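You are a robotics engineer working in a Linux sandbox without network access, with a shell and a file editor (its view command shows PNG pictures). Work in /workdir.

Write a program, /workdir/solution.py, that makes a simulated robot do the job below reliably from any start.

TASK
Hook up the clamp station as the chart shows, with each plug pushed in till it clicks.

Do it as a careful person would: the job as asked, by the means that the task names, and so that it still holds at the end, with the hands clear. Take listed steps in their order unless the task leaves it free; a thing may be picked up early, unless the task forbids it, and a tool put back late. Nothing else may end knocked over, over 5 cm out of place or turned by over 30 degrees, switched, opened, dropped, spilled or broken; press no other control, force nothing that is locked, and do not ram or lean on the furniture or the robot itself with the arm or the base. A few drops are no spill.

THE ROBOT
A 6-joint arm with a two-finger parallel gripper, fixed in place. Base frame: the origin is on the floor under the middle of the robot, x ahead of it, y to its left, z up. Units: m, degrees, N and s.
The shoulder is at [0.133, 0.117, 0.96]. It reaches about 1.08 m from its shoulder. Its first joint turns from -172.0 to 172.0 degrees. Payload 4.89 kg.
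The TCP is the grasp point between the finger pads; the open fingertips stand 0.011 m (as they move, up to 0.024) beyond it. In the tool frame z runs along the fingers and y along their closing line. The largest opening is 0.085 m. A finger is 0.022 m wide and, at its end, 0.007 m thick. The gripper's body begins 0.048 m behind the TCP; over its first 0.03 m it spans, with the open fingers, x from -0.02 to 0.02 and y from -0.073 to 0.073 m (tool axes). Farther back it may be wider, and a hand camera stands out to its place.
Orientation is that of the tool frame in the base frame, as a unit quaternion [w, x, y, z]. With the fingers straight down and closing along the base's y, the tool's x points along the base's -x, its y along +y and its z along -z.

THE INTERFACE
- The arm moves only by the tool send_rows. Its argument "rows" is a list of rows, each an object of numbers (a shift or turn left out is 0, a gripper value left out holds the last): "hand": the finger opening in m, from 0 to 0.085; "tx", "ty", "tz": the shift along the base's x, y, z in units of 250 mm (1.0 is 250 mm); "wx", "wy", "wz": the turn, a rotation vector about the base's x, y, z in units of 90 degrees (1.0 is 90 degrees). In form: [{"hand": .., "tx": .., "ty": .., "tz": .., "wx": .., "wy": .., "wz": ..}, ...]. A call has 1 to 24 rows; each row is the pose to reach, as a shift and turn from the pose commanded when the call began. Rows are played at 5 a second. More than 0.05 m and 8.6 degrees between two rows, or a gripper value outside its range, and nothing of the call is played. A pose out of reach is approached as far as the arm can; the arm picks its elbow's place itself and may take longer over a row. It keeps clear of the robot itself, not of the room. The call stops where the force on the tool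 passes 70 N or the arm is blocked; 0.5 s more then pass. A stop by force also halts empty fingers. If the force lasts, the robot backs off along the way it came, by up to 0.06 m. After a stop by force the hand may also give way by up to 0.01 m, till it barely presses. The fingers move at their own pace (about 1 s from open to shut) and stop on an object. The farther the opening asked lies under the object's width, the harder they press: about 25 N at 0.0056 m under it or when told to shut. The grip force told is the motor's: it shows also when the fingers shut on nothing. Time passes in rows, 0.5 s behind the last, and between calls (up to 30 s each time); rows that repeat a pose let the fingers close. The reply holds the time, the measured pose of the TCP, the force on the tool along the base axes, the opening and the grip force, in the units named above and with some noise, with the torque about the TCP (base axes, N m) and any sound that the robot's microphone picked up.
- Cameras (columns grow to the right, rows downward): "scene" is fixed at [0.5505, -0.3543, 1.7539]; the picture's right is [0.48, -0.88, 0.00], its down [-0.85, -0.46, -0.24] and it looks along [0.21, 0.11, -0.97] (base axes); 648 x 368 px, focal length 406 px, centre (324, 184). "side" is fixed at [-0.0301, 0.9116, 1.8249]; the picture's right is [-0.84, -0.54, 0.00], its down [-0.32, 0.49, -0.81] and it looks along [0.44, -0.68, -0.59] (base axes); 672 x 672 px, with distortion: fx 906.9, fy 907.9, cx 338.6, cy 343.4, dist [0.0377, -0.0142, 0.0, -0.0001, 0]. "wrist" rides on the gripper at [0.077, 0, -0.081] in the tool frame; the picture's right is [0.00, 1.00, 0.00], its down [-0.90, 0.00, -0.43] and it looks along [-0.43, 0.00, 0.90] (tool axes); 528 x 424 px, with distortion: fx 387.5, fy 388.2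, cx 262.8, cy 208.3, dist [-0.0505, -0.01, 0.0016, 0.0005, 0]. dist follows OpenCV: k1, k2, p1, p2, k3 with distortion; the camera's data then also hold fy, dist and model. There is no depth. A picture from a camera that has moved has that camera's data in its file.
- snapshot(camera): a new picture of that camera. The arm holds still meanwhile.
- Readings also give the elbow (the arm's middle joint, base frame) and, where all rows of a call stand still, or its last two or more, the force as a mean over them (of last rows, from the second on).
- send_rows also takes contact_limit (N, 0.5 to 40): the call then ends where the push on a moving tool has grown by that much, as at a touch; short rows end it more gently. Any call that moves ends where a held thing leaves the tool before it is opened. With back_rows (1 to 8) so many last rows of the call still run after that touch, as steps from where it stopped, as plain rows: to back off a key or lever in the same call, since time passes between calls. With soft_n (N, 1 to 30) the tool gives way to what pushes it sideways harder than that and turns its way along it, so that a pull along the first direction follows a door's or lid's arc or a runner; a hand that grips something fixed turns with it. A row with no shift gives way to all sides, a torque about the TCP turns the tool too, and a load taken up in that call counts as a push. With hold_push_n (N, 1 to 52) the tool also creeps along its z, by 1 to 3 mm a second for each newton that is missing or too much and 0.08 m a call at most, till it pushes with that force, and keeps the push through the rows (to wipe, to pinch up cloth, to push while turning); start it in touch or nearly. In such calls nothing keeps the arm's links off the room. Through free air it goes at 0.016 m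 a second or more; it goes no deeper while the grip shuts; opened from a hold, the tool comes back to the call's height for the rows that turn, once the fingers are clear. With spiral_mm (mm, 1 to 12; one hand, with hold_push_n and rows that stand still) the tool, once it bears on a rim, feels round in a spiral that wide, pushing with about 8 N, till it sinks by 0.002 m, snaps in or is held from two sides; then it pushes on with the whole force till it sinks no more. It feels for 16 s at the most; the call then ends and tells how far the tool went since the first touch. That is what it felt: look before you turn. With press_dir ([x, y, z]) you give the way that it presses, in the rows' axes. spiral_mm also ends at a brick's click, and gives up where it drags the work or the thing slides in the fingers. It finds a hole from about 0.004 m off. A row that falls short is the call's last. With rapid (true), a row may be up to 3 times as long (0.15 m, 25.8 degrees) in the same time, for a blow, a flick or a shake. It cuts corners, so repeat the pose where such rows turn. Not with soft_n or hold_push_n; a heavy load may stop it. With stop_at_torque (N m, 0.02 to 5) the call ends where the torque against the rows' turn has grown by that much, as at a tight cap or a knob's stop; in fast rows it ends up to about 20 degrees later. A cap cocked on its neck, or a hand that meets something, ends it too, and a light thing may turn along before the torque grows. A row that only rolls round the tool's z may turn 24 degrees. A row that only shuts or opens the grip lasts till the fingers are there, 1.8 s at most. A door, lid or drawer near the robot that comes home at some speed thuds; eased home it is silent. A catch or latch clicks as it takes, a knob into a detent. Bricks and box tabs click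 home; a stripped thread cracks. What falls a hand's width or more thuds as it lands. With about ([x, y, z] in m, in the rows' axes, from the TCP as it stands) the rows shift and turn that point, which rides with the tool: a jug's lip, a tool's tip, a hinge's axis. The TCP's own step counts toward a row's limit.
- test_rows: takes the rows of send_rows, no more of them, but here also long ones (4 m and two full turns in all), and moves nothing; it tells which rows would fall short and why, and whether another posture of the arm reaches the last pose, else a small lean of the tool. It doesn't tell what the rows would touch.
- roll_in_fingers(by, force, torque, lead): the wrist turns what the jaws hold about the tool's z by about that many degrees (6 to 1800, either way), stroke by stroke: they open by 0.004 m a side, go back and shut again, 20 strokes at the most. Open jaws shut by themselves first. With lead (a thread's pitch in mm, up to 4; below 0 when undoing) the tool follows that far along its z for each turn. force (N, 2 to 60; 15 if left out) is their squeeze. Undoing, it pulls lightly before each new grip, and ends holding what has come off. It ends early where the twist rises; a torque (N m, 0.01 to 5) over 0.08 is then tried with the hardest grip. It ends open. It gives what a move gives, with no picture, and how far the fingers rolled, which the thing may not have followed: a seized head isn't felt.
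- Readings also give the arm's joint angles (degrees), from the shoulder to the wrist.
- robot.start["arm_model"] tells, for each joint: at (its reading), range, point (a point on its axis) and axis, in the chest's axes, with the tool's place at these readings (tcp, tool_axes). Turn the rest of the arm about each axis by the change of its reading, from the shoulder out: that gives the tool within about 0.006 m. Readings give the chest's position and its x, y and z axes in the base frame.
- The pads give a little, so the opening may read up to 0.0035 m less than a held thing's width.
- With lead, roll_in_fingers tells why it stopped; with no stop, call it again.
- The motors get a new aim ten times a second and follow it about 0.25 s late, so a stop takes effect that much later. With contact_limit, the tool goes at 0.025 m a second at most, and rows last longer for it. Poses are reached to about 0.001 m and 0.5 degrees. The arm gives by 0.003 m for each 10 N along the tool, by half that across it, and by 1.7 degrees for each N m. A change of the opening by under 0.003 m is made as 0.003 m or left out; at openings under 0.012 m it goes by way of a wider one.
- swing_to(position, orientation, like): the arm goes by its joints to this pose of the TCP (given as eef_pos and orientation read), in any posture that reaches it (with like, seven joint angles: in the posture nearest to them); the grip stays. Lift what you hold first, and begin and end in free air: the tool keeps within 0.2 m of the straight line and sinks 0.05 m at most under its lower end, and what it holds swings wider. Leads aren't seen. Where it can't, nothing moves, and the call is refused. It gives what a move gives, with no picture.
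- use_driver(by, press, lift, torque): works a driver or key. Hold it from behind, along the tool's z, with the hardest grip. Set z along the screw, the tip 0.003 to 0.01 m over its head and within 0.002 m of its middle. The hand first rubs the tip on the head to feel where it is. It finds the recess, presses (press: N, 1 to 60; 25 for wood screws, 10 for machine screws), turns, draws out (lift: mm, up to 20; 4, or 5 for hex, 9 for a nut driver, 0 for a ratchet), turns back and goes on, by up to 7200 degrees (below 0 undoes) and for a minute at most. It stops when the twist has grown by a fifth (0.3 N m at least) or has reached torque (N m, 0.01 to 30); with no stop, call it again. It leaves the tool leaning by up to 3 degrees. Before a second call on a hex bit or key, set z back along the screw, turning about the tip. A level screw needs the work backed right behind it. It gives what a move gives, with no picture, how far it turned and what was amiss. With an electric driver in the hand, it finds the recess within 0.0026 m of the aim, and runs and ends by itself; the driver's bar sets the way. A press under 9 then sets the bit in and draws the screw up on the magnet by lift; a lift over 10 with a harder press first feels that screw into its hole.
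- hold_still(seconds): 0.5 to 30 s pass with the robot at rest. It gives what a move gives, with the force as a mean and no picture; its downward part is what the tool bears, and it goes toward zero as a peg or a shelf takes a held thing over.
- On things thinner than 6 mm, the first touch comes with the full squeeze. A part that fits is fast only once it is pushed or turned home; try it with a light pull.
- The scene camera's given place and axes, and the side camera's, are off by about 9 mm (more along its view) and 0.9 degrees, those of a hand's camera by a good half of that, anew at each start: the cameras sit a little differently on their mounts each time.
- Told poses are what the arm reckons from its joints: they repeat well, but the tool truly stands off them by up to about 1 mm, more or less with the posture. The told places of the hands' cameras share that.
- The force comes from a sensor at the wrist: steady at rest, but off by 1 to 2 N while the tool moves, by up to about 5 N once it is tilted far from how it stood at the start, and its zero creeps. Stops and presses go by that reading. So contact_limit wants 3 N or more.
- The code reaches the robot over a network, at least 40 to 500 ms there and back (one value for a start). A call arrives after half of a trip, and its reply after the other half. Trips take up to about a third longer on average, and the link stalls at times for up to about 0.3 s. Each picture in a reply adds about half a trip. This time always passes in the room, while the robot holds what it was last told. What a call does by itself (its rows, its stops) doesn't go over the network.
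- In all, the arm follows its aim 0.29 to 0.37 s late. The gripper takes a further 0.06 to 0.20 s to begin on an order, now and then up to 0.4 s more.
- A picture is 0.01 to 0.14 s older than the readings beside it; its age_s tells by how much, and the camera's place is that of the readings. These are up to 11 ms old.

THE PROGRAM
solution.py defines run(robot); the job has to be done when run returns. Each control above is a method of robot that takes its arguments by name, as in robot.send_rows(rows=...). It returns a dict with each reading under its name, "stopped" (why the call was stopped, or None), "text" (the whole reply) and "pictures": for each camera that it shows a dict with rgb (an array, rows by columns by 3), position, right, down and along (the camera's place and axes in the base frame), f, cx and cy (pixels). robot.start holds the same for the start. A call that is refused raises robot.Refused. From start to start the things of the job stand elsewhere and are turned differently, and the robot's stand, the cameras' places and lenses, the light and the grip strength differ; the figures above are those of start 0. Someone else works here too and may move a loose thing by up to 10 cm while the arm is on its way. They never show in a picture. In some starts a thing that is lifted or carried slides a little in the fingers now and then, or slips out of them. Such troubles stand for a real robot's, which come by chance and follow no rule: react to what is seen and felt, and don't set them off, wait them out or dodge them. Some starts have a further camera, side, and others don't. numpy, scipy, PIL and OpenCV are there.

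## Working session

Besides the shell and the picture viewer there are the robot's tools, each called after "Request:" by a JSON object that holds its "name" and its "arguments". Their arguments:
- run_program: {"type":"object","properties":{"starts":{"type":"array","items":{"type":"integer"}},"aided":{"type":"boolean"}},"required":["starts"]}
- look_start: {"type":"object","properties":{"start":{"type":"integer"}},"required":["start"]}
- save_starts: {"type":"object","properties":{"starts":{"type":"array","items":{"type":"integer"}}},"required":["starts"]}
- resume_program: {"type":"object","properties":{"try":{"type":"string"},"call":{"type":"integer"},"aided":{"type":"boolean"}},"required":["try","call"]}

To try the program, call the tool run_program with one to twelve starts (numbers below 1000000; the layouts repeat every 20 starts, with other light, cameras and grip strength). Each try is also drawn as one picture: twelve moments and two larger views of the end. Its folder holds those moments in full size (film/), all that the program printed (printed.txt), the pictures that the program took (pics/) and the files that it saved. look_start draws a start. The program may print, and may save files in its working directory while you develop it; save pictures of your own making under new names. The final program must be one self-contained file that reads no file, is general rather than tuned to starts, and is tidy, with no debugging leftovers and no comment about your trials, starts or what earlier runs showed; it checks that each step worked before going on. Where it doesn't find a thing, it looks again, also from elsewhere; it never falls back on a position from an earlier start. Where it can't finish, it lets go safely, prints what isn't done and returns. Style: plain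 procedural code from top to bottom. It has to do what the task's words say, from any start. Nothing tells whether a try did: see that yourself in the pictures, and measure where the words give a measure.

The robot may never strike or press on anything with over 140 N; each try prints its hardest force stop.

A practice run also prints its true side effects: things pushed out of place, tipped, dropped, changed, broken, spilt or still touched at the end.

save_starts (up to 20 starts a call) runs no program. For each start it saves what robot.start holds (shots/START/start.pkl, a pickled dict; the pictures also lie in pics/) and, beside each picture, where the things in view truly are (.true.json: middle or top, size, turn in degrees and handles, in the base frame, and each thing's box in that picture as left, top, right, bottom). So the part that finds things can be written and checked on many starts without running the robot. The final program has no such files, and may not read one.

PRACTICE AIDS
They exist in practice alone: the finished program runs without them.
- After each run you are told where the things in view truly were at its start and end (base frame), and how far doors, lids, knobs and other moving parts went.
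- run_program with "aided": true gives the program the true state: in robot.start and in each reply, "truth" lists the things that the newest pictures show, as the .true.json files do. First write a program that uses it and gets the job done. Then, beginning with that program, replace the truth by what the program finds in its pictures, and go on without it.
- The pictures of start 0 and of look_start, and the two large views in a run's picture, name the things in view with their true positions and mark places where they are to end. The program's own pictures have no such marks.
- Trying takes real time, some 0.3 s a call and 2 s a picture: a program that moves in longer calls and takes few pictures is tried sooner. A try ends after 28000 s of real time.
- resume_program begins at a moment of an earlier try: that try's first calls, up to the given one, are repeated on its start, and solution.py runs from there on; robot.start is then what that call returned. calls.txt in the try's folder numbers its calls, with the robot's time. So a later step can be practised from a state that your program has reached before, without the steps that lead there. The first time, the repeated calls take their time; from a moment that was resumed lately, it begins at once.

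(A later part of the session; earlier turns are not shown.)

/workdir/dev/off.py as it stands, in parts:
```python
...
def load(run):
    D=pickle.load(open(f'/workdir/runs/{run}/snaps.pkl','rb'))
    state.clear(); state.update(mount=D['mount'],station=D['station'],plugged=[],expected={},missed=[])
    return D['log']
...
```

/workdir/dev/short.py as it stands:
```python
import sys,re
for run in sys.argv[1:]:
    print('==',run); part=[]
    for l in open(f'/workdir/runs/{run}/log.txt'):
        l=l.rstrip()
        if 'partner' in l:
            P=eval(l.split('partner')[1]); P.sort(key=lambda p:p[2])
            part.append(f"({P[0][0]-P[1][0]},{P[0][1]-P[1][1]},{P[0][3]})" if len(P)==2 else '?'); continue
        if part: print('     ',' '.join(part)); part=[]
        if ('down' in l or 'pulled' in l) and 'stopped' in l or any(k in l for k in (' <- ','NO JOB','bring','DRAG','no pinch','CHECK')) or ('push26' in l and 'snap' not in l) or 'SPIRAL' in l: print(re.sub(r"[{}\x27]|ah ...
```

View /workdir/runs/011_start4/film.png

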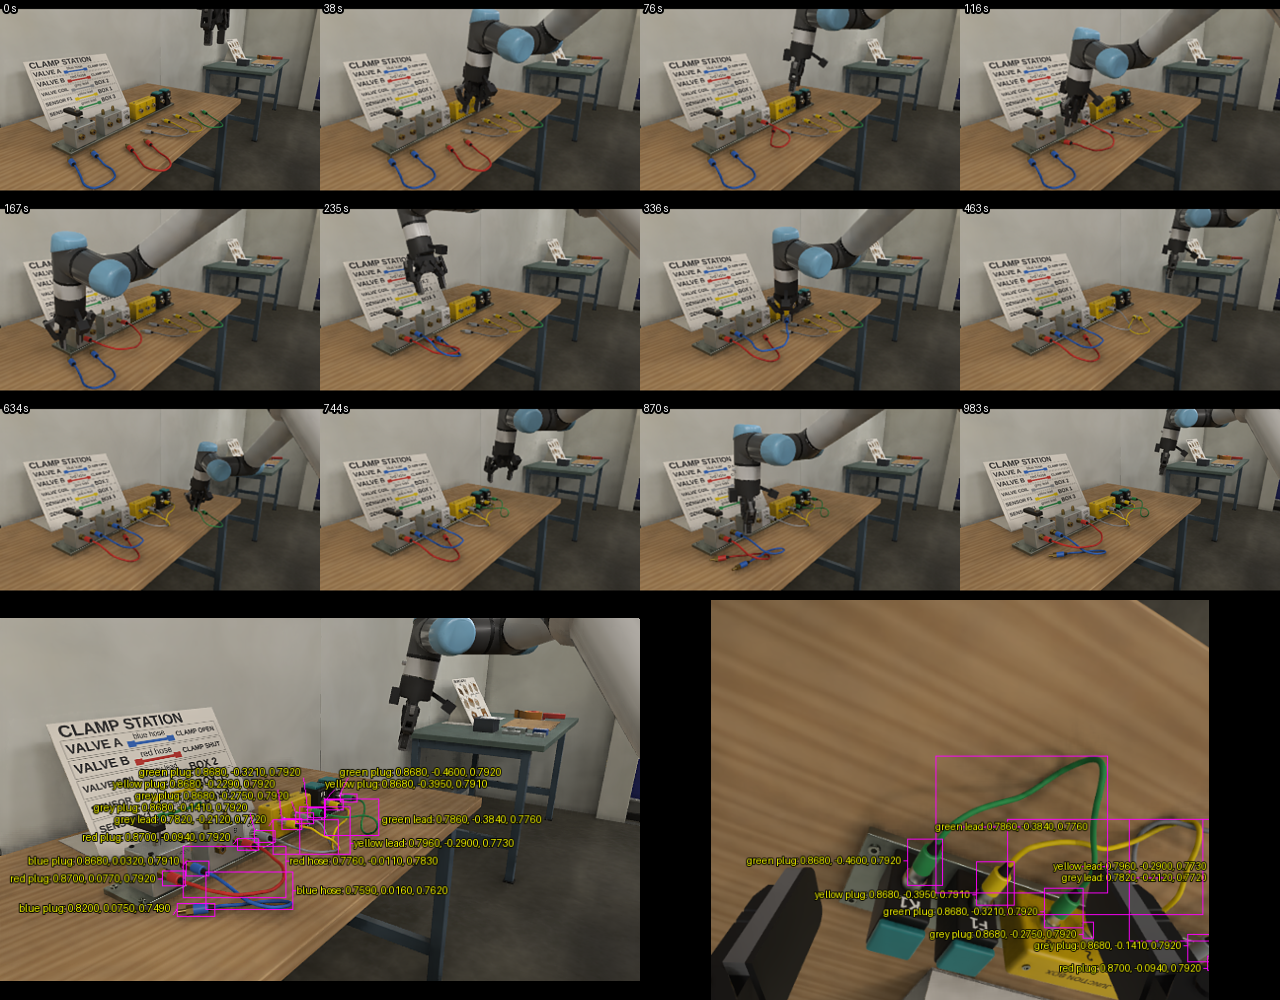

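```bash
cd /workdir; cat dev/mont.py; ls runs/011_start4/film; python - <<'E'
import pickle,numpy as np
d=pickle.load(open('runs/011_start4/snaps.pkl','rb'))
st=d['station']
for i,l in enumerate(d['log']):
    T=[t for t in l.get('truth') or [] if t['name'] in('red plug','blue plug')]
    if T and i>18 and (l['tag']!='scan' or i%2==0): print(i,l['tag'],round(l['time']),[(t['name'][0],((np.array(t['centre'])-st[:3])*1000).round().astype(int).tolist()) for t in T])
E
```

```text
import sys,pickle,cv2,numpy as np
# usage: mont.py run idx,idx,... [cols] [scale]
L=pickle.load(open(f'runs/{sys.argv[1]}/snaps.pkl','rb'))
if isinstance(L,dict): L=L['log']
idx=[]
for t in sys.argv[2].split(','):
    if ':' in t: a,b=t.split(':'); idx+=range(int(a),min(len(L),int(b)))
    else: idx.append(int(t))
cols=int(sys.argv[3]) if len(sys.argv)>3 else 4; sc=float(sys.argv[4]) if len(sys.argv)>4 else .75
ims=[]
for i in idx:
    im=L[i]['pictures']['wrist']['rgb'][:,:,::-1].copy(); cv2.putText(im,f"{i} {L[i].get('tag') or ''}",(5,22),0,0.7,(0,255,255),2); ims.append(im)
while len(ims)%cols: ims.append(ims[0]*0)
cv2.imwrite('v/a.png',cv2.resize(np.vstack([np.hstack(ims[i:i+cols]) for i in range(0,len(ims),cols)]),None,fx=sc,fy=sc,interpolation=cv2.INTER_AREA))
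00_0s.png
01_38s.png
02_76s.png
03_116s.png
04_167s.png
05_235s.png
06_336s.png
07_463s.png
08_634s.png
09_744s.png
10_870s.png
11_983s.png
20 scan 78 [('b', [-29, 421, -44]), ('b', [-49, 352, -44]), ('r', [-32, 137, -44]), ('r', [-15, 180, -1])]
22 scan 82 [('b', [-29, 421, -44]), ('b', [-49, 352, -44]), ('r', [-32, 137, -44]), ('r', [-15, 180, -1])]
23 draghover 87 [('b', [-29, 421, -44]), ('b', [-49, 352, -44]), ('r', [-32, 137, -44]), ('r', [-15, 180, -1])]
24 dragged 97 [('b', [-29, 421, -44]), ('b', [-49, 352, -44]), ('r', [-42, 264, -42]), ('r', [-15, 180, -1])]
26 scan 106 [('b', [-29, 421, -44]), ('b', [-49, 352, -44]), ('r', [-21, 275, -44]), ('r', [-15, 180, -1])]
28 scan 110 [('b', [-29, 421, -44]), ('b', [-49, 352, -44]), ('r', [-21, 275, -44]), ('r', [-15, 180, -1])]
29 hover 116 [('b', [-29, 421, -44]), ('b', [-49, 352, -44]), ('r', [-21, 275, -44]), ('r', [-15, 180, -1])]
30 gripped 123 [('b', [-29, 421, -44]), ('b', [-49, 352, -44]), ('r', [-21, 276, -44]), ('r', [-15, 180, -1])]
31 pre 137 [('b', [-29, 421, -44]), ('b', [-49, 352, -44]), ('r', [-43, 352, 0]), ('r', [-15, 180, 0])]
32 pushed 145 [('b', [-29, 421, -44]), ('b', [-49, 352, -44]), ('r', [-15, 352, 1]), ('r', [-15, 180, 0])]
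33 over blue 152 [('b', [-29, 421, -44]), ('b', [-49, 352, -44]), ('r', [-15, 351, 0]), ('r', [-15, 180, 0])]
34 scan 154 [('b', [-29, 421, -44]), ('b', [-49, 352, -44]), ('r', [-15, 351, 0]), ('r', [-15, 180, 0])]
36 scan 158 [('b', [-29, 421, -44]), ('b', [-49, 352, -44]), ('r', [-15, 351, 0]), ('r', [-15, 180, 0])]
38 hover 166 [('b', [-29, 421, -44]), ('b', [-49, 352, -44]), ('r', [-15, 351, 0]), ('r', [-15, 180, 0])]
39 gripped 173 [('b', [-28, 423, -43]), ('b', [-49, 352, -43]), ('r', [-15, 351, 0]), ('r', [-15, 180, 0])]
40 pre 189 [('b', [-43, 307, -1]), ('b', [-49, 333, -43]), ('r', [-15, 351, 0]), ('r', [-15, 180, 0])]
41 pushed 199 [('b', [-15, 306, 0]), ('b', [-19, 292, -44]), ('r', [-15, 351, 0]), ('r', [-15, 180, 0])]
42 scan 206 [('b', [-15, 306, 0]), ('b', [-19, 292, -44]), ('r', [-15, 351, 0]), ('r', [-15, 180, 0])]
44 scan 209 [('b', [-15, 306, 0]), ('b', [-19, 292, -44]), ('r', [-15, 351, 0]), ('r', [-15, 180, 0])]
46 draghover 216 [('b', [-15, 306, 0]), ('b', [-19, 292, -44]), ('r', [-15, 351, 0]), ('r', [-15, 180, 0])]
47 dragged 226 [('b', [-15, 306, 0]), ('b', [-37, 245, -43]), ('r', [-15, 350, 0]), ('r', [-16, 181, 0])]
48 scan 233 [('b', [-15, 306, 0]), ('b', [-40, 230, -43]), ('r', [-18, 351, 0]), ('r', [-21, 261, -43])]
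50 scan 237 [('b', [-15, 306, 0]), ('b', [-40, 230, -43]), ('r', [-18, 351, 0]), ('r', [-21, 261, -43])]
52 hover 245 [('b', [-15, 306, 0]), ('b', [-40, 230, -43]), ('r', [-18, 351, 0]), ('r', [-21, 261, -43])]
54 scan 259 [('b', [-15, 306, 0]), ('b', [-40, 230, -43]), ('r', [-18, 351, 0]), ('r', [-21, 262, -43])]
56 scan 263 [('b', [-15, 306, 0]), ('b', [-40, 230, -43]), ('r', [-18, 351, 0]), ('r', [-21, 262, -43])]
57 draghover 268 [('b', [-15, 306, 0]), ('b', [-40, 230, -43]), ('r', [-18, 351, 0]), ('r', [-21, 262, -43])]
58 scan 278 [('b', [-15, 306, 0]), ('b', [-40, 230, -43]), ('r', [-18, 351, 0]), ('r', [-21, 261, -43])]
60 scan 282 [('b', [-15, 306, 0]), ('b', [-40, 230, -43]), ('r', [-18, 351, 0]), ('r', [-21, 261, -43])]
62 draghover 290 [('b', [-15, 306, 0]), ('b', [-40, 230, -43]), ('r', [-18, 351, 0]), ('r', [-21, 261, -43])]
63 dragged 304 [('b', [-15, 306, 0]), ('b', [-100, 199, -43]), ('r', [-18, 351, 0]), ('r', [-84, 219, -43])]
64 scan 310 [('b', [-15, 306, 0]), ('b', [-118, 159, -43]), ('r', [-18, 351, 0]), ('r', [-49, 207, -43])]
66 scan 314 [('b', [-15, 306, 0]), ('b', [-118, 159, -43]), ('r', [-18, 351, 0]), ('r', [-49, 207, -43])]
68 hover 324 [('b', [-15, 306, 0]), ('b', [-118, 159, -43]), ('r', [-18, 351, 0]), ('r', [-49, 207, -43])]
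69 gripped 331 [('b', [-15, 306, 0]), ('b', [-117, 160, -44]), ('r', [-18, 351, 0]), ('r', [-49, 207, -43])]
70 pre 345 [('b', [-15, 306, 0]), ('b', [-41, 227, -1]), ('r', [-18, 351, 0]), ('r', [-49, 207, -43])]
71 pushed 354 [('b', [-15, 306, 0]), ('b', [-15, 226, 1]), ('r', [-18, 351, 0]), ('r', [-49, 207, -43])]
72 over grey 360 [('b', [-15, 306, 0]), ('b', [-15, 226, 0]), ('r', [-18, 351, 0]), ('r', [-49, 207, -43])]
74 scan 365 [('b', [-15, 306, 0]), ('b', [-15, 226, 0]), ('r', [-18, 351, 0]), ('r', [-49, 207, -43])]
76 scan 368 [('b', [-15, 306, 0]), ('b', [-15, 226, 0]), ('r', [-18, 351, 0]), ('r', [-49, 207, -43])]
77 hover 375 [('b', [-15, 306, 0]), ('b', [-15, 226, 0]), ('r', [-18, 351, 0]), ('r', [-49, 207, -43])]
78 gripped 382 [('b', [-15, 306, 0]), ('b', [-15, 226, 0]), ('r', [-18, 351, 0]), ('r', [-49, 207, -43])]
79 pre 393 [('b', [-15, 306, 0]), ('b', [-15, 226, 0]), ('r', [-18, 351, 0]), ('r', [-49, 207, -43])]
80 pushed 401 [('b', [-15, 306, 0]), ('b', [-15, 226, 0]), ('r', [-18, 351, 0]), ('r', [-49, 207, -43])]
82 scan 410 [('b', [-15, 306, 0]), ('b', [-15, 226, 0]), ('r', [-18, 351, 0]), ('r', [-49, 207, -43])]
84 scan 414 [('b', [-15, 306, 0]), ('b', [-15, 226, 0]), ('r', [-18, 351, 0]), ('r', [-49, 207, -43])]
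85 hover 420 [('b', [-15, 306, 0]), ('b', [-15, 226, 0]), ('r', [-18, 351, 0]), ('r', [-49, 207, -43])]
86 gripped 427 [('b', [-15, 306, 0]), ('b', [-15, 226, 0]), ('r', [-18, 351, 0]), ('r', [-49, 207, -43])]
87 pre 440 [('b', [-15, 306, 0]), ('b', [-15, 226, 0]), ('r', [-18, 351, 0]), ('r', [-49, 207, -43])]
88 pushed 449 [('b', [-15, 306, 0]), ('b', [-15, 226, 0]), ('r', [-18, 351, 0]), ('r', [-49, 207, -43])]
89 over yellow 456 [('b', [-15, 306, 0]), ('b', [-15, 226, 0]), ('r', [-18, 351, 0]), ('r', [-49, 207, -43])]
90 scan 457 [('b', [-15, 306, 0]), ('b', [-15, 226, 0]), ('r', [-18, 351, 0]), ('r', [-49, 207, -43])]
92 scan 461 [('b', [-15, 306, 0]), ('b', [-15, 226, 0]), ('r', [-18, 351, 0]), ('r', [-49, 207, -43])]
94 hover 471 [('b', [-15, 306, 0]), ('b', [-15, 226, 0]), ('r', [-18, 351, 0]), ('r', [-49, 207, -43])]
95 gripped 478 [('b', [-15, 306, 0]), ('b', [-15, 226, 0]), ('r', [-18, 351, 0]), ('r', [-49, 207, -43])]
96 pre 492 [('b', [-15, 306, 0]), ('b', [-15, 226, 0]), ('r', [-18, 351, 0]), ('r', [-49, 207, -43])]
97 pushed 499 [('b', [-15, 306, 0]), ('b', [-15, 226, 0]), ('r', [-18, 351, 0]), ('r', [-49, 207, -43])]
98 scan 506 [('b', [-15, 306, 0]), ('b', [-15, 226, 0]), ('r', [-18, 351, 0]), ('r', [-49, 207, -43])]
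100 scan 509 [('b', [-15, 306, 0]), ('b', [-15, 226, 0]), ('r', [-18, 351, 0]), ('r', [-49, 207, -43])]
102 over yellow 515 [('b', [-15, 306, 0]), ('b', [-15, 226, 0]), ('r', [-18, 351, 0]), ('r', [-49, 207, -43])]
104 scan 519 [('b', [-15, 306, 0]), ('b', [-15, 226, 0]), ('r', [-18, 351, 0]), ('r', [-49, 207, -43])]
106 scan 523 [('b', [-15, 306, 0]), ('b', [-15, 226, 0]), ('r', [-18, 351, 0]), ('r', [-49, 207, -43])]
107 hover 530 [('b', [-15, 306, 0]), ('b', [-15, 226, 0]), ('r', [-18, 351, 0]), ('r', [-49, 207, -43])]
108 gripped 537 [('b', [-15, 306, 0]), ('b', [-15, 226, 0]), ('r', [-18, 351, 0]), ('r', [-49, 207, -43])]
109 pre 556 [('b', [-15, 306, 0]), ('b', [-15, 226, 0]), ('r', [-18, 351, 0]), ('r', [-49, 207, -43])]
110 pushed 571 [('b', [-15, 306, 0]), ('b', [-15, 226, 0]), ('r', [-18, 351, 0]), ('r', [-49, 207, -43])]
112 scan 580 [('b', [-15, 306, 0]), ('b', [-15, 226, 0]), ('r', [-18, 351, 0]), ('r', [-49, 207, -43])]
114 scan 584 [('b', [-15, 306, 0]), ('b', [-15, 226, 0]), ('r', [-18, 351, 0]), ('r', [-49, 207, -43])]
115 hover 590 [('b', [-15, 306, 0]), ('b', [-15, 226, 0]), ('r', [-18, 351, 0]), ('r', [-49, 207, -43])]
116 gripped 597 [('b', [-15, 306, 0]), ('b', [-15, 226, 0]), ('r', [-18, 351, 0]), ('r', [-49, 207, -43])]
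117 pushed 601 [('b', [-15, 306, 0]), ('b', [-15, 226, 0]), ('r', [-18, 351, 0]), ('r', [-49, 207, -43])]
118 over green 609 [('b', [-15, 306, 0]), ('b', [-15, 226, 0]), ('r', [-18, 351, 0]), ('r', [-49, 207, -43])]
120 scan 613 [('b', [-15, 306, 0]), ('b', [-15, 226, 0]), ('r', [-18, 351, 0]), ('r', [-49, 207, -43])]
122 scan 617 [('b', [-15, 306, 0]), ('b', [-15, 226, 0]), ('r', [-18, 351, 0]), ('r', [-49, 207, -43])]
123 hover 623 [('b', [-15, 306, 0]), ('b', [-15, 226, 0]), ('r', [-18, 351, 0]), ('r', [-49, 207, -43])]
124 gripped 630 [('b', [-15, 306, 0]), ('b', [-15, 226, 0]), ('r', [-18, 351, 0]), ('r', [-49, 207, -43])]
125 pre 649 [('b', [-15, 306, 0]), ('b', [-15, 226, 0]), ('r', [-18, 351, 0]), ('r', [-49, 207, -43])]
126 pushed 658 [('b', [-15, 306, 0]), ('b', [-15, 226, 0]), ('r', [-18, 351, 0]), ('r', [-49, 207, -43])]
128 scan 666 [('b', [-15, 306, 0]), ('b', [-15, 226, 0]), ('r', [-18, 351, 0]), ('r', [-49, 207, -43])]
130 scan 670 [('b', [-15, 306, 0]), ('b', [-15, 226, 0]), ('r', [-18, 351, 0]), ('r', [-49, 207, -43])]
131 hover 677 [('b', [-15, 306, 0]), ('b', [-15, 226, 0]), ('r', [-18, 351, 0]), ('r', [-49, 207, -43])]
132 gripped 684 [('b', [-15, 306, 0]), ('b', [-15, 226, 0]), ('r', [-18, 351, 0]), ('r', [-49, 207, -43])]
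133 pre 708 [('b', [-15, 306, 0]), ('b', [-15, 226, 0]), ('r', [-18, 351, 0]), ('r', [-49, 207, -43])]
134 pushed 716 [('b', [-15, 306, 0]), ('b', [-15, 226, 0]), ('r', [-18, 351, 0]), ('r', [-49, 207, -43])]
136 scan 726 [('b', [-15, 306, 0]), ('b', [-15, 226, 0]), ('r', [-18, 351, 0]), ('r', [-49, 207, -43])]
138 scan 730 [('b', [-15, 306, 0]), ('b', [-15, 226, 0]), ('r', [-18, 351, 0]), ('r', [-49, 207, -43]), ('b', [-15, 306, 0]), ('b', [-15, 226, 0]), ('r', [-18, 351, 0]), ('r', [-49, 207, -43]), ('b', [-15, 306, 0]), ('b', [-15, 226, 0]), ('r', [-18, 351, 0]), ('r', [-49, 207, -43]), ('b', [-15, 306, 0]), ('b', [-15, 226, 0]), ('r', [-18, 351, 0]), ('r', [-49, 207, -43]), ('b', [-15, 306, 0]), ('b', [-15, 226, 0]), ('r', [-18, 351, 0]), ('r', [-49, 207, -43]), ('b', [-15, 306, 0]), ('b', [-15, 226, 0]), ('r', [-18, 351, 0]), ('r', [-49, 207, -43]), ('b', [-15, 306, 0]), ('b', [-15, 226, 0]), ('r', [-18, 351, 0]), ('r', [-49, 207, -43]), ('b', [-15, 306, 0]), ('b', [-15, 226, 0]), ('r', [-18, 351, 0]), ('r', [-49, 207, -43]), ('b', [-15, 306, 0]), ('b', [-15, 226, 0]), ('r', [-18, 351, 0]), ('r', [-49, 207, -43]), ('b', [-15, 306, 0]), ('b', [-15, 226, 0]), ('r', [-18, 351, 0]), ('r', [-49, 207, -43]), ('b', [-15, 306, 0]), ('b', [-15, 226, 0]), ('r', [-18, 351, 0]), ('r', [-49, 207, -43]), ('b', [-15, 306, 0]), ('b', [-15, 226, 0]), ('r', [-18, 351, 0]), ('r', [-49, 207, -43]), ('b', [-15, 306, 0]), ('b', [-15, 226, 0]), ('r', [-18, 351, 0]), ('r', [-49, 207, -43])]
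140 scan 735 [('b', [-15, 306, 0]), ('b', [-15, 226, 0]), ('r', [-18, 351, 0]), ('r', [-49, 207, -43])]
142 scan 740 [('b', [-15, 306, 0]), ('b', [-15, 226, 0]), ('r', [-18, 351, 0]), ('r', [-49, 207, -43]), ('b', [-15, 306, 0]), ('b', [-15, 226, 0]), ('r', [-18, 351, 0]), ('r', [-49, 207, -43]), ('b', [-15, 306, 0]), ('b', [-15, 226, 0]), ('r', [-18, 351, 0]), ('r', [-49, 207, -43]), ('b', [-15, 306, 0]), ('b', [-15, 226, 0]), ('r', [-18, 351, 0]), ('r', [-49, 207, -43]), ('b', [-15, 306, 0]), ('b', [-15, 226, 0]), ('r', [-18, 351, 0]), ('r', [-49, 207, -43]), ('b', [-15, 306, 0]), ('b', [-15, 226, 0]), ('r', [-18, 351, 0]), ('r', [-49, 207, -43]), ('b', [-15, 306, 0]), ('b', [-15, 226, 0]), ('r', [-18, 351, 0]), ('r', [-49, 207, -43]), ('b', [-15, 306, 0]), ('b', [-15, 226, 0]), ('r', [-18, 351, 0]), ('r', [-49, 207, -43]), ('b', [-15, 306, 0]), ('b', [-15, 226, 0]), ('r', [-18, 351, 0]), ('r', [-49, 207, -43]), ('b', [-15, 306, 0]), ('b', [-15, 226, 0]), ('r', [-18, 351, 0]), ('r', [-49, 207, -43])]
144 scan 746 [('b', [-15, 306, 0]), ('b', [-15, 226, 0]), ('r', [-18, 351, 0]), ('r', [-49, 207, -43])]
146 scan 749 [('b', [-15, 306, 0]), ('b', [-15, 226, 0]), ('r', [-18, 351, 0]), ('r', [-49, 207, -43]), ('b', [-15, 306, 0]), ('b', [-15, 226, 0]), ('r', [-18, 351, 0]), ('r', [-49, 207, -43]), ('b', [-15, 306, 0]), ('b', [-15, 226, 0]), ('r', [-18, 351, 0]), ('r', [-49, 207, -43]), ('b', [-15, 306, 0]), ('b', [-15, 226, 0]), ('r', [-18, 351, 0]), ('r', [-49, 207, -43]), ('b', [-15, 306, 0]), ('b', [-15, 226, 0]), ('r', [-18, 351, 0]), ('r', [-49, 207, -43]), ('b', [-15, 306, 0]), ('b', [-15, 226, 0]), ('r', [-18, 351, 0]), ('r', [-49, 207, -43]), ('b', [-15, 306, 0]), ('b', [-15, 226, 0]), ('r', [-18, 351, 0]), ('r', [-49, 207, -43]), ('b', [-15, 306, 0]), ('b', [-15, 226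, 0]), ('r', [-18, 351, 0]), ('r', [-49, 207, -43]), ('b', [-15, 306, 0]), ('b', [-15, 226, 0]), ('r', [-18, 351, 0]), ('r', [-49, 207, -43]), ('b', [-15, 306, 0]), ('b', [-15, 226, 0]), ('r', [-18, 351, 0]), ('r', [-49, 207, -43])]
148 scan 754 [('b', [-15, 306, 0]), ('b', [-15, 226, 0]), ('r', [-18, 351, 0]), ('r', [-49, 207, -43])]
150 scan 758 [('b', [-15, 306, 0]), ('b', [-15, 226, 0]), ('r', [-18, 351, 0]), ('r', [-49, 207, -43])]
151 draghover 763 [('b', [-15, 306, 0]), ('b', [-15, 226, 0]), ('r', [-18, 351, 0]), ('r', [-49, 207, -43])]
152 dragged 773 [('b', [-15, 305, 0]), ('b', [-16, 224, 0]), ('r', [-18, 350, 0]), ('r', [-47, 172, -42])]
154 scan 782 [('b', [-17, 305, 0]), ('b', [-64, 352, -43]), ('r', [-18, 351, 0]), ('r', [-50, 220, -43])]
156 scan 786 [('b', [-17, 305, 0]), ('b', [-62, 348, -43]), ('r', [-18, 351, 0]), ('r', [-27, 241, -43])]
157 over red 790 [('b', [-17, 305, 0]), ('b', [-68, 354, -43]), ('r', [-18, 351, 0]), ('r', [-24, 249, -44])]
158 scan 792 [('b', [-17, 305, 0]), ('b', [-68, 354, -43]), ('r', [-18, 351, 0]), ('r', [-24, 249, -44])]
160 scan 796 [('b', [-17, 305, 0]), ('b', [-68, 354, -43]), ('r', [-18, 351, 0]), ('r', [-24, 249, -44])]
162 hover 804 [('b', [-17, 305, 0]), ('b', [-68, 354, -43]), ('r', [-18, 351, 0]), ('r', [-24, 249, -44])]
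163 gripped 811 [('b', [-17, 305, 0]), ('b', [-68, 354, -43]), ('r', [-18, 351, -1]), ('r', [-23, 250, -44])]
164 pushed 815 [('b', [-17, 305, 0]), ('b', [-68, 354, -43]), ('r', [-15, 352, 0]), ('r', [-32, 264, -43])]
165 over red 823 [('b', [-17, 305, 0]), ('b', [-68, 355, -43]), ('r', [-15, 352, 0]), ('r', [-26, 379, -43])]
166 scan 825 [('b', [-17, 305, 0]), ('b', [-68, 355, -43]), ('r', [-15, 352, 0]), ('r', [-26, 379, -43])]
168 scan 828 [('b', [-17, 305, 0]), ('b', [-68, 355, -43]), ('r', [-15, 352, 0]), ('r', [-26, 379, -43])]
170 draghover 837 [('b', [-17, 305, 0]), ('b', [-68, 355, -43]), ('r', [-15, 352, 0]), ('r', [-26, 379, -43])]
172 scan 849 [('b', [-17, 306, -1]), ('b', [-117, 384, -43]), ('r', [-15, 352, 0]), ('r', [-22, 359, -43])]
174 scan 853 [('b', [-17, 306, -1]), ('b', [-120, 386, -43]), ('r', [-15, 352, 0]), ('r', [-32, 390, -43])]
175 over red 856 [('b', [-17, 306, -1]), ('b', [-120, 386, -43]), ('r', [-15, 352, 0]), ('r', [-36, 397, -43])]
176 scan 858 [('b', [-17, 306, -1]), ('b', [-120, 386, -43]), ('r', [-15, 352, 0]), ('r', [-36, 397, -43])]
178 scan 862 [('b', [-17, 306, -1]), ('b', [-120, 386, -43]), ('r', [-15, 352, 0]), ('r', [-36, 397, -43])]
180 draghover 870 [('b', [-17, 306, -1]), ('b', [-120, 386, -43]), ('r', [-15, 352, 0]), ('r', [-36, 397, -43])]
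181 dragged 883 [('b', [-17, 305, -1]), ('b', [-230, 322, -43]), ('r', [-15, 352, 0]), ('r', [-97, 278, -42])]
182 scan 889 [('b', [-18, 305, 0]), ('b', [-123, 374, -43]), ('r', [-15, 351, 0]), ('r', [-51, 263, -43])]
184 scan 893 [('b', [-18, 305, 0]), ('b', [-67, 349, -43]), ('r', [-15, 351, 0]), ('r', [-45, 266, -43])]
186 hover 902 [('b', [-18, 305, 0]), ('b', [-136, 380, -43]), ('r', [-15, 351, 0]), ('r', [-39, 268, -43])]
188 scan 911 [('b', [-18, 305, 0]), ('b', [-103, 375, -43]), ('r', [-15, 351, 0]), ('r', [-38, 268, -43])]
190 scan 916 [('b', [-18, 305, 0]), ('b', [-103, 375, -43]), ('r', [-15, 351, 0]), ('r', [-38, 268, -43])]
191 hover 923 [('b', [-18, 305, 0]), ('b', [-103, 375, -43]), ('r', [-15, 351, 0]), ('r', [-38, 268, -43])]
192 gripped 930 [('b', [-17, 306, -2]), ('b', [-63, 350, -43]), ('r', [-15, 351, 0]), ('r', [-38, 266, -44])]
193 pre 945 [('b', [-17, 306, -1]), ('b', [-65, 349, -43]), ('r', [-15, 351, 0]), ('r', [-43, 181, -1])]
194 pushed 954 [('b', [-17, 306, -1]), ('b', [-65, 349, -43]), ('r', [-15, 351, 0]), ('r', [-15, 180, 0])]
196 scan 962 [('b', [-17, 306, -1]), ('b', [-65, 349, -43]), ('r', [-15, 351, 0]), ('r', [-15, 180, 0])]
198 scan 966 [('b', [-17, 306, -1]), ('b', [-65, 349, -43]), ('r', [-15, 351, 0]), ('r', [-15, 180, 0]), ('b', [-17, 306, -1]), ('b', [-65, 349, -43]), ('r', [-15, 351, 0]), ('r', [-15, 180, 0]), ('b', [-17, 306, -1]), ('b', [-65, 349, -43]), ('r', [-15, 351, 0]), ('r', [-15, 180, 0]), ('b', [-17, 306, -1]), ('b', [-65, 349, -43]), ('r', [-15, 351, 0]), ('r', [-15, 180, 0]), ('b', [-17, 306, -1]), ('b', [-65, 349, -43]), ('r', [-15, 351, 0]), ('r', [-15, 180, 0]), ('b', [-17, 306, -1]), ('b', [-65, 349, -43]), ('r', [-15, 351, 0]), ('r', [-15, 180, 0]), ('b', [-17, 306, -1]), ('b', [-65, 349, -43]), ('r', [-15, 351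, 0]), ('r', [-15, 180, 0]), ('b', [-17, 306, -1]), ('b', [-65, 349, -43]), ('r', [-15, 351, 0]), ('r', [-15, 180, 0]), ('b', [-17, 306, -1]), ('b', [-65, 349, -43]), ('r', [-15, 351, 0]), ('r', [-15, 180, 0]), ('b', [-17, 306, -1]), ('b', [-65, 349, -43]), ('r', [-15, 351, 0]), ('r', [-15, 180, 0]), ('b', [-17, 306, -1]), ('b', [-65, 349, -43]), ('r', [-15, 351, 0]), ('r', [-15, 180, 0]), ('b', [-17, 306, -1]), ('b', [-65, 349, -43]), ('r', [-15, 351, 0]), ('r', [-15, 180, 0]), ('b', [-17, 306, -1]), ('b', [-65, 349, -43]), ('r', [-15, 351, 0]), ('r', [-15, 180, 0])]
200 scan 971 [('b', [-17, 306, -1]), ('b', [-65, 349, -43]), ('r', [-15, 351, 0]), ('r', [-15, 180, 0])]
202 scan 975 [('b', [-17, 306, -1]), ('b', [-65, 349, -43]), ('r', [-15, 351, 0]), ('r', [-15, 180, 0]), ('b', [-17, 306, -1]), ('b', [-65, 349, -43]), ('r', [-15, 351, 0]), ('r', [-15, 180, 0]), ('b', [-17, 306, -1]), ('b', [-65, 349, -43]), ('r', [-15, 351, 0]), ('r', [-15, 180, 0]), ('b', [-17, 306, -1]), ('b', [-65, 349, -43]), ('r', [-15, 351, 0]), ('r', [-15, 180, 0]), ('b', [-17, 306, -1]), ('b', [-65, 349, -43]), ('r', [-15, 351, 0]), ('r', [-15, 180, 0]), ('b', [-17, 306, -1]), ('b', [-65, 349, -43]), ('r', [-15, 351, 0]), ('r', [-15, 180, 0]), ('b', [-17, 306, -1]), ('b', [-65, 349, -43]), ('r', [-15, 351, 0]), ('r', [-15, 180, 0]), ('b', [-17, 306, -1]), ('b', [-65, 349, -43]), ('r', [-15, 351, 0]), ('r', [-15, 180, 0]), ('b', [-17, 306, -1]), ('b', [-65, 349, -43]), ('r', [-15, 351, 0]), ('r', [-15, 180, 0]), ('b', [-17, 306, -1]), ('b', [-65, 349, -43]), ('r', [-15, 351, 0]), ('r', [-15, 180, 0])]
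204 scan 980 [('b', [-17, 306, -1]), ('b', [-65, 349, -43]), ('r', [-15, 351, 0]), ('r', [-15, 180, 0])]
206 scan 983 [('b', [-17, 306, -1]), ('b', [-65, 349, -43]), ('r', [-15, 351, 0]), ('r', [-15, 180, 0]), ('b', [-17, 306, -1]), ('b', [-65, 349, -43]), ('r', [-15, 351, 0]), ('r', [-15, 180, 0]), ('b', [-17, 306, -1]), ('b', [-65, 349, -43]), ('r', [-15, 351, 0]), ('r', [-15, 180, 0]), ('b', [-17, 306, -1]), ('b', [-65, 349, -43]), ('r', [-15, 351, 0]), ('r', [-15, 180, 0]), ('b', [-17, 306, -1]), ('b', [-65, 349, -43]), ('r', [-15, 351, 0]), ('r', [-15, 180, 0]), ('b', [-17, 306, -1]), ('b', [-65, 349, -43]), ('r', [-15, 351, 0]), ('r', [-15, 180, 0]), ('b', [-17, 306, -1]), ('b', [-65, 349, -43]), ('r', [-15, 351, 0]), ('r', [-15, 180, 0]), ('b', [-17, 306, -1]), ('b', [-65, 349, -43]), ('r', [-15, 351, 0]), ('r', [-15, 180, 0]), ('b', [-17, 306, -1]), ('b', [-65, 349, -43]), ('r', [-15, 351, 0]), ('r', [-15, 180, 0]), ('b', [-17, 306, -1]), ('b', [-65, 349, -43]), ('r', [-15, 351, 0]), ('r', [-15, 180, 0])]
```

```bash
cd /workdir; python dev/mont.py 011_start4 44,46,47,48,151,152 3 0.8
```

```text
(no output)
```

View /workdir/v/a.png

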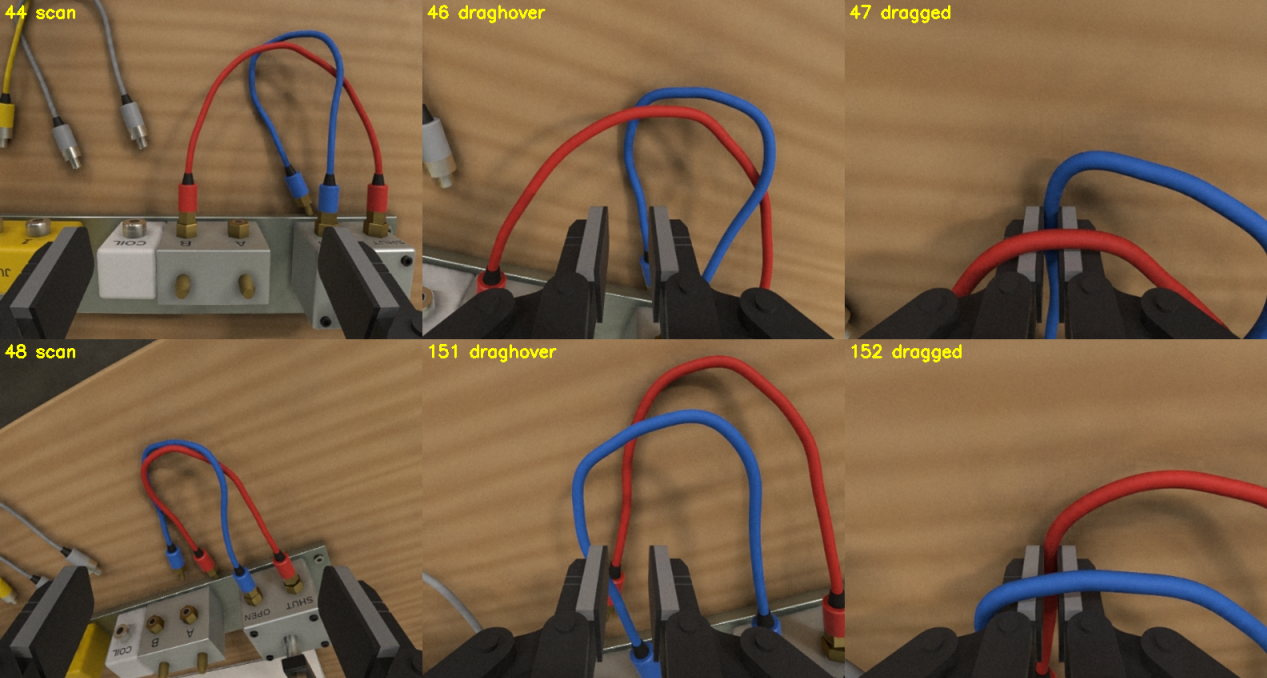

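```bash
cd /workdir; sed -n '/^\[104|335/,/^\[150/p' runs/011_start0/log.txt | cut -c1-150; python dev/mont.py 011_start0 103,105,109,110,111,114,141,144 4 0.6
```

```text
[104|335]   plug green [-53, -270, 9, -17, -1] sc 1.00 e 1.00 cost 0.0 path 20
[104|335] BOX 3 <- green [-53, -270, 9, -17, -1] {'cost': 0.0, 'total': 2.242, 'lean': 15.0, 'ahead': 0.0, 'gap': 0.034, 'side': 0.0}
[105|338]   hover sc 1.00 e 1.00 d [-0.3  0.5 -0.  -0.5  0.8] err [0.9, 1.5, 0.7, -0.0, -0.4]
[105|340]   down [ 1.1  0.2 -0. ] F[-0.1, 0.6, 0.8] gap 0.0336
[106|342]   grip F[-0.2, 0.7, 0.7] gap 0.0164 inhand [-0.1, -0.4, 1.7, -0.1, -0.5]
[106|344]   bring [ 0.6 -0.3  0.2] F[0.0, 0.4, -0.2] gap 0.0 heard=thud stopped=stopped in row 5: the held thing left the tool; the commande
[115|365] NO JOB green
[131|397]   seen CLAMP OPEN short -0.7 sc 0.99 e 0.84 [-22, 307, 52, 0, 0] [0.4, 0.9, 0.9, 0.0, 0.0]
[131|397]   seen CLAMP SHUT short -0.6 sc 0.96 e 0.62 [-22, 353, 52, 1, 0] [0.4, 2.0, 0.9, -1.0, 0.0]
[131|397]   seen VALVE A short -0.5 sc 0.99 e 0.92 [-22, 227, 53, 0, 0] [0.5, 0.9, 0.8, 0.0, 1.0]
[131|397]   seen VALVE B short -0.6 sc 0.96 e 0.65 [-22, 182, 52, -1, 1] [0.5, 0.7, 0.9, 1.0, 0.0]
[135|405]   seen VALVE COIL short -0.5 sc 0.90 e 0.60 [-22, 134, 52, 0, 0] [0.8, 0.9, 0.9, 0.0, 0.0]
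[135|405]   seen BOX 1 short -0.4 sc 0.96 e 0.97 [-22, 46, 52, 0, 0] [0.8, 0.9, 0.9, 0.0, 0.0]
[135|405]   seen BOX 2 short -0.6 sc 0.93 e 0.70 [-22, 0, 52, 0, 1] [0.8, 0.9, 1.0, 0.0, -1.0]
[139|413]   seen SENSOR F1 short -0.4 sc 0.99 e 0.92 [-22, -120, 52, 0, 0] [0.8, 0.9, 0.9, 0.0, 0.0]
[139|413]   seen SENSOR K1 short -0.5 sc 0.97 e 0.70 [-22, -185, 52, 0, 0] [0.8, 0.9, 0.9, 0.0, 0.0]
[144|423]   plug green [-39, -409, 9, -58, -1] sc 0.99 e 1.00 cost 34.9 path 20
[144|423]   plug green [-39, -409, 9, -58, -1] sc 0.95 e 1.00 cost 34.9 path 20
[144|423] DRAG green -> [-50, -289, 9] at [-59, -376, 9] to [-89, -289, 30] turn 58 cost 14.6
[145|427]   down [-28.8  25.4 109.6] F[-0.2, 0.0, 0.1] gap 0.0156
[145|427]   no pinch F[-0.2, 0.0, 0.1] gap 0.0156
[149|438]   plug green [-38, -409, 7, -58, -1] sc 1.00 e 1.00 cost 35.6 path 20
[149|438]   plug green [-38, -409, 7, -58, -1] sc 0.90 e 1.00 cost 35.8 path 20
[149|438] DRAG green -> [-50, -289, 9] at [-58, -377, 8] to [-89, -289, 30] turn 58 cost 26.8
[150|442]   down [-29.8  25.2 109.9] F[-0.2, 0.0, 0.2] gap 0.0164
```

View /workdir/v/a.png

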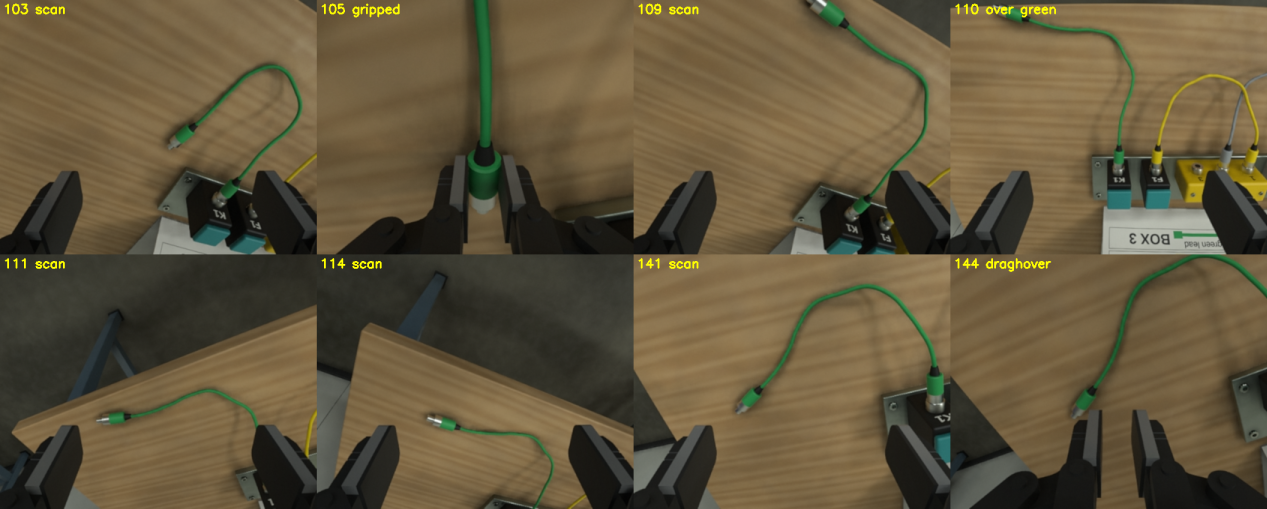

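```bash
cd /workdir; python dev/mont.py 011_start6 70,79,85,90,101,105,107,113,119,124,130,136 4 0.6
```

```text
(no output)
```

View /workdir/v/a.png

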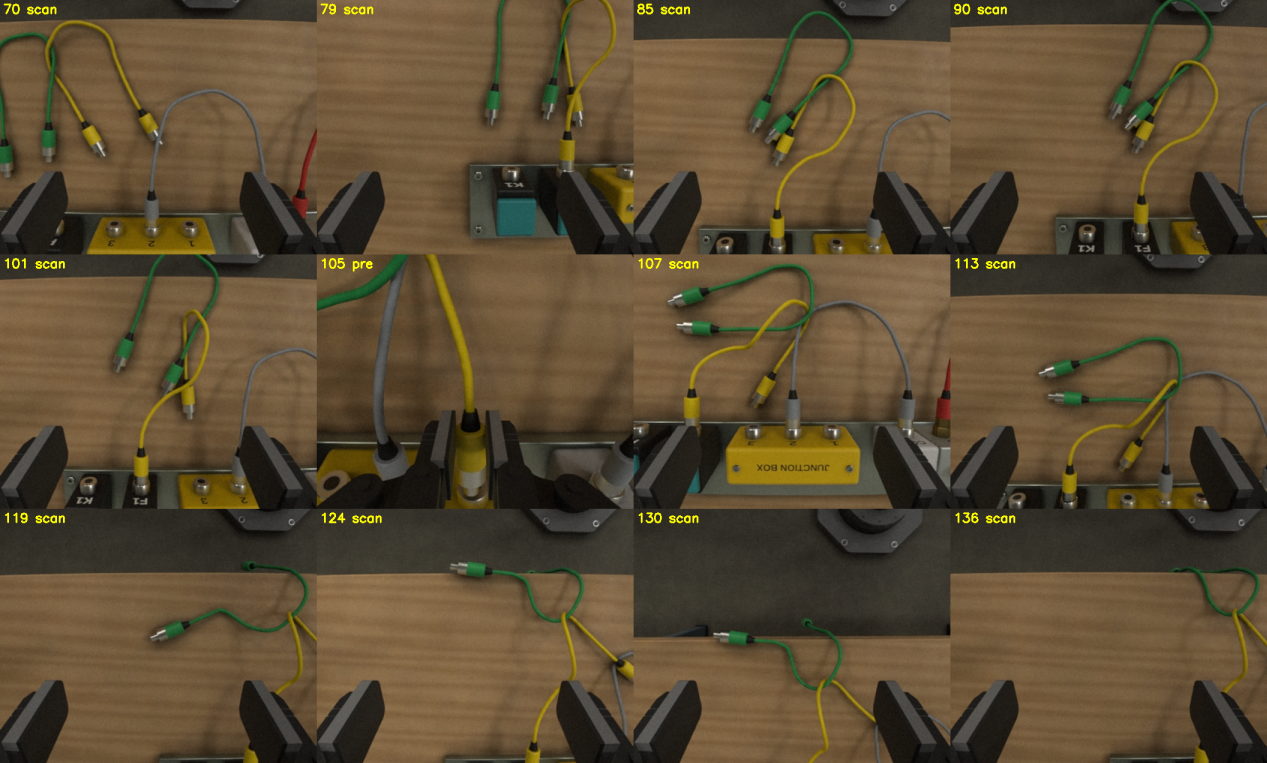

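```bash
cd /workdir; python dev/short.py 011_start2 011_start7 011_start19 | grep -v SPIRAL | cut -c1-110; cat dev/rect.py | head -30; ls shots/1 shots/1/pics
```

```text
== 011_start2
[15|30] VALVE B <- red [-73,195,9,17,-1] cost: 0.0,total: 0.138,lean: 15.0,ahead: 0.0,gap: 0.034,side: 1.0
[23|58] CLAMP SHUT <- red [-28,285,8,14,-1] cost: 0.0,total: 0.675,lean: 15.0,ahead: 0.0,gap: 0.034,side: -0.0
[32|88] VALVE A <- blue [-198,307,9,-29,0] cost: 0.6,total: 3.395,lean: 10.0,ahead: 0.0,gap: 0.034,side: 1.0
[34|97]   bring [  5.6  -2.9 -36.8] F[0.0,-0.7,-0.4] gap 0.0 in row 2: the held thing left the tool; the comma
[38|108] VALVE A <- blue [-200,304,9,-30,0] cost: 2.619,total: 5.393,lean: 15.0,ahead: 0.0,gap: 0.034,side: 1.
[51|147] CLAMP OPEN <- blue [-139,366,9,65,0] cost: 1.379,total: 1.965,lean: 15.0,ahead: 0.0,gap: 0.034,side: 
[60|178] VALVE COIL <- grey [-121,100,9,-5,-1] cost: 0.0,total: 0.341,lean: 15.0,ahead: 0.0,gap: 0.034,side: -
[68|207] BOX 2 <- grey [-25,61,8,-1,0] cost: 0.0,total: 0.61,lean: 15.0,ahead: 0.0,gap: 0.034,side: 0.0
[77|237] SENSOR F1 <- yellow [-72,-96,8,-18,-1] cost: 0.0,total: 2.237,lean: 15.0,ahead: 0.0,gap: 0.034,side: 
[85|265] BOX 1 <- yellow [-46,-31,9,12,0] cost: 8.453,total: 9.226,lean: 30.0,ahead: 0.0,gap: 0.028,side: -0.0
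[94|295] SENSOR K1 <- green [-128,-151,8,11,0] cost: 0.0,total: 3.345,lean: 15.0,ahead: 0.0,gap: 0.034,side: -
[102|326] BOX 3 <- green [-52,-254,8,-3,-1] cost: 0.0,total: 2.083,lean: 15.0,ahead: 0.0,gap: 0.034,side: 0.0
== 011_start7
[15|30] VALVE B <- red [-112,178,9,8,0] cost: 0.0,total: 0.026,lean: 15.0,ahead: 0.0,gap: 0.034,side: 1.0
[23|59] DRAG red -> [-50,258,9] at [-84,224,5] to [-121,258,30] turn 31 cost 4.9
[29|78] CLAMP SHUT <- red [-53,305,9,28,0] cost: 0.0,total: 0.481,lean: 15.0,ahead: 0.0,gap: 0.034,side: -0.0
[38|108] CLAMP OPEN <- blue [-116,368,9,-3,0] cost: 0.44,total: 3.047,lean: 15.0,ahead: 0.0,gap: 0.034,side: -
[46|138] VALVE A <- blue [-28,263,9,11,1] cost: 3.24,total: 3.6,lean: 22.0,ahead: -0.004,gap: 0.028,side: 0.0
[55|168] VALVE COIL <- grey [-84,127,9,18,0] cost: 0.27,total: 0.341,lean: 15.0,ahead: 0.0,gap: 0.034,side: -1
[63|197] BOX 2 <- grey [-45,60,9,-9,0] cost: 0.0,total: 0.601,lean: 15.0,ahead: 0.0,gap: 0.034,side: 0.0
[72|228] SENSOR F1 <- yellow [-110,-78,9,-8,-1] cost: 0.0,total: 2.425,lean: 15.0,ahead: 0.0,gap: 0.034,side: 
[80|257] BOX 1 <- yellow [-84,-7,9,36,-1] cost: 11.778,total: 12.311,lean: 30.0,ahead: 0.0,gap: 0.024,side: -0
[89|287] SENSOR K1 <- green [-69,-150,9,17,1] cost: 2.288,total: 5.639,lean: 30.0,ahead: 0.0,gap: 0.034,side: 
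[97|316] BOX 3 <- green [-46,-230,9,10,-1] cost: 2.254,total: 4.095,lean: 15.0,ahead: 0.0,gap: 0.028,side: 0.0
== 011_start19
[15|30] VALVE B <- red [-104,177,9,6,-1] cost: 0.0,total: 0.043,lean: 15.0,ahead: 0.0,gap: 0.034,side: 1.0
[23|58] DRAG red -> [-50,254,9] at [-79,223,6] to [-113,253,30] turn 29 cost 4.4
[29|77] CLAMP SHUT <- red [-37,265,9,10,0] cost: 0.0,total: 0.877,lean: 15.0,ahead: 0.0,gap: 0.034,side: -0.0
[38|107] CLAMP OPEN <- blue [-123,398,9,-26,0] cost: 0.0,total: 2.913,lean: 15.0,ahead: 0.0,gap: 0.034,side: -
[46|138] VALVE A <- blue [-33,240,9,-2,0] cost: 0.0,total: 0.13,lean: 15.0,ahead: 0.0,gap: 0.034,side: 0.0
[55|168] BOX 2 <- grey [-123,-58,8,2,-1] cost: 5.839,total: 6.419,lean: 10.0,ahead: 0.004,gap: 0.034,side: 1.0
[63|197] DRAG grey -> [-136,81,9] at [-93,25,9] to [-180,83,32] turn 60 cost 26.7
[64|201]   down [-0.7  0.2  2.3] F[0.4,0.2,1.0] gap 0.0164 in row 10: changed by as much
[69|215] DRAG grey -> [-89,94,9] at [-134,102,6] to [-152,96,30] turn -45 cost 4.6
[75|234] VALVE COIL <- grey [-97,121,9,37,0] cost: 2.618,total: 2.75,lean: 30.0,ahead: 0.0,gap: 0.028,side: -0
[85|266] DRAG yellow -> [-70,-52,9] at [-141,-14,4] to [-170,-76,30] turn 12 cost 7.3
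[91|285] SENSOR F1 <- yellow [-68,-58,9,-1,0] cost: 0.0,total: 2.619,lean: 15.0,ahead: 0.0,gap: 0.034,side: 1.
[104|324] BOX 1 <- yellow [-142,58,9,78,0] cost: 17.946,total: 18.063,lean: 10.0,ahead: 0.0,gap: 0.028,side: 0
[109|338] BOX 1 <- yellow [-142,58,9,78,0] cost: 17.861,total: 17.978,lean: 10.0,ahead: 0.0,gap: 0.028,side: 0
[115|356] BOX 1 <- yellow [-130,53,9,68,-1] cost: 3.516,total: 3.583,lean: 10.0,ahead: 0.004,gap: 0.028,side: 
[124|387] DRAG green -> [-50,-184,9] at [-140,-125,4] to [-146,-179,30] turn 15 cost 5.4
[130|406] SENSOR K1 <- green [-52,-179,9,6,-1] cost: 0.0,total: 3.063,lean: 15.0,ahead: 0.0,gap: 0.034,side: -
[138|434] BOX 3 <- green [-33,-249,9,-4,-1] cost: 0.0,total: 2.03,lean: 15.0,ahead: 0.0,gap: 0.034,side: 0.0
import sys,pickle; sys.path.insert(0,'dev')
from base import *
np.set_printoptions(suppress=True,precision=2,linewidth=200)
L=pickle.load(open(f'runs/004_start0/snaps.pkl','rb'))
state.clear(); state['mount']=np.zeros(6)
V=[make_view(r['pictures']['wrist']) for r in L]
c=intersect(V[:2],[landmarks(v)[0] for v in V[:2]])
guess=np.r_[c+[-0.04,0,0],0]; state['station']=guess.copy()
sg=[]
for v in V[2:]:
    sg+=[(v,n,p) for n in SOCKETS for p in [find_hole(v,n,0.012)] if p is not None]
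    e=adjust(sg,guess)
print(np.median(e),e.max(),state['mount'],state['station'])
L2=pickle.load(open(f'runs/002_start0/snaps.pkl','rb'))
V2=[make_view(r['pictures']['wrist']) for r in L2]
rows=[]
for vi,c,yaw in [(3,[0.719,0.076],-31),(5,[0.73,-0.306],4),(10,[0.722,-0.112],17),(4,[0.8,-0.166],-2)]:
    a,b=np.meshgrid(np.arange(-400,400)*1e-4,np.arange(-130,130)*1e-4)
    P=np.r_[c,0.7485]+np.stack([a,b,0*a],-1)@rot('z',yaw).T
    im=np.clip(sample(V2[vi]['rgb'],project(V2[vi],P))*1.3,0,255).astype(np.uint8)[:,:,::-1].copy()
    for k in range(-40,40):
        x=400+10*k; cv2.line(im,(x,0),(x,18 if k%5==0 else 8),(255,255,255),1)
        if k%10==0: cv2.putText(im,str(k),(x-10,34),0,.5,(255,255,255)); 
    for k in range(-13,13):
        y=130+10*k; cv2.line(im,(0,y),(18 if k%5==0 else 8,y),(255,255,255),1)
    print((camera(V2[vi])[0]-np.r_[c,0.7485])@rot('z',yaw))
    rows.append(im)
cv2.imwrite('v/a.png',np.vstack([np.hstack(rows[:2]),np.hstack(rows[2:])]))
shots/1:
pics
start.pkl

shots/1/pics:
000_scene.json
000_scene.png
000_scene.true.json
000_side.json
000_side.png
000_side.true.json
000_wrist.json
000_wrist.png
000_wrist.true.json
```

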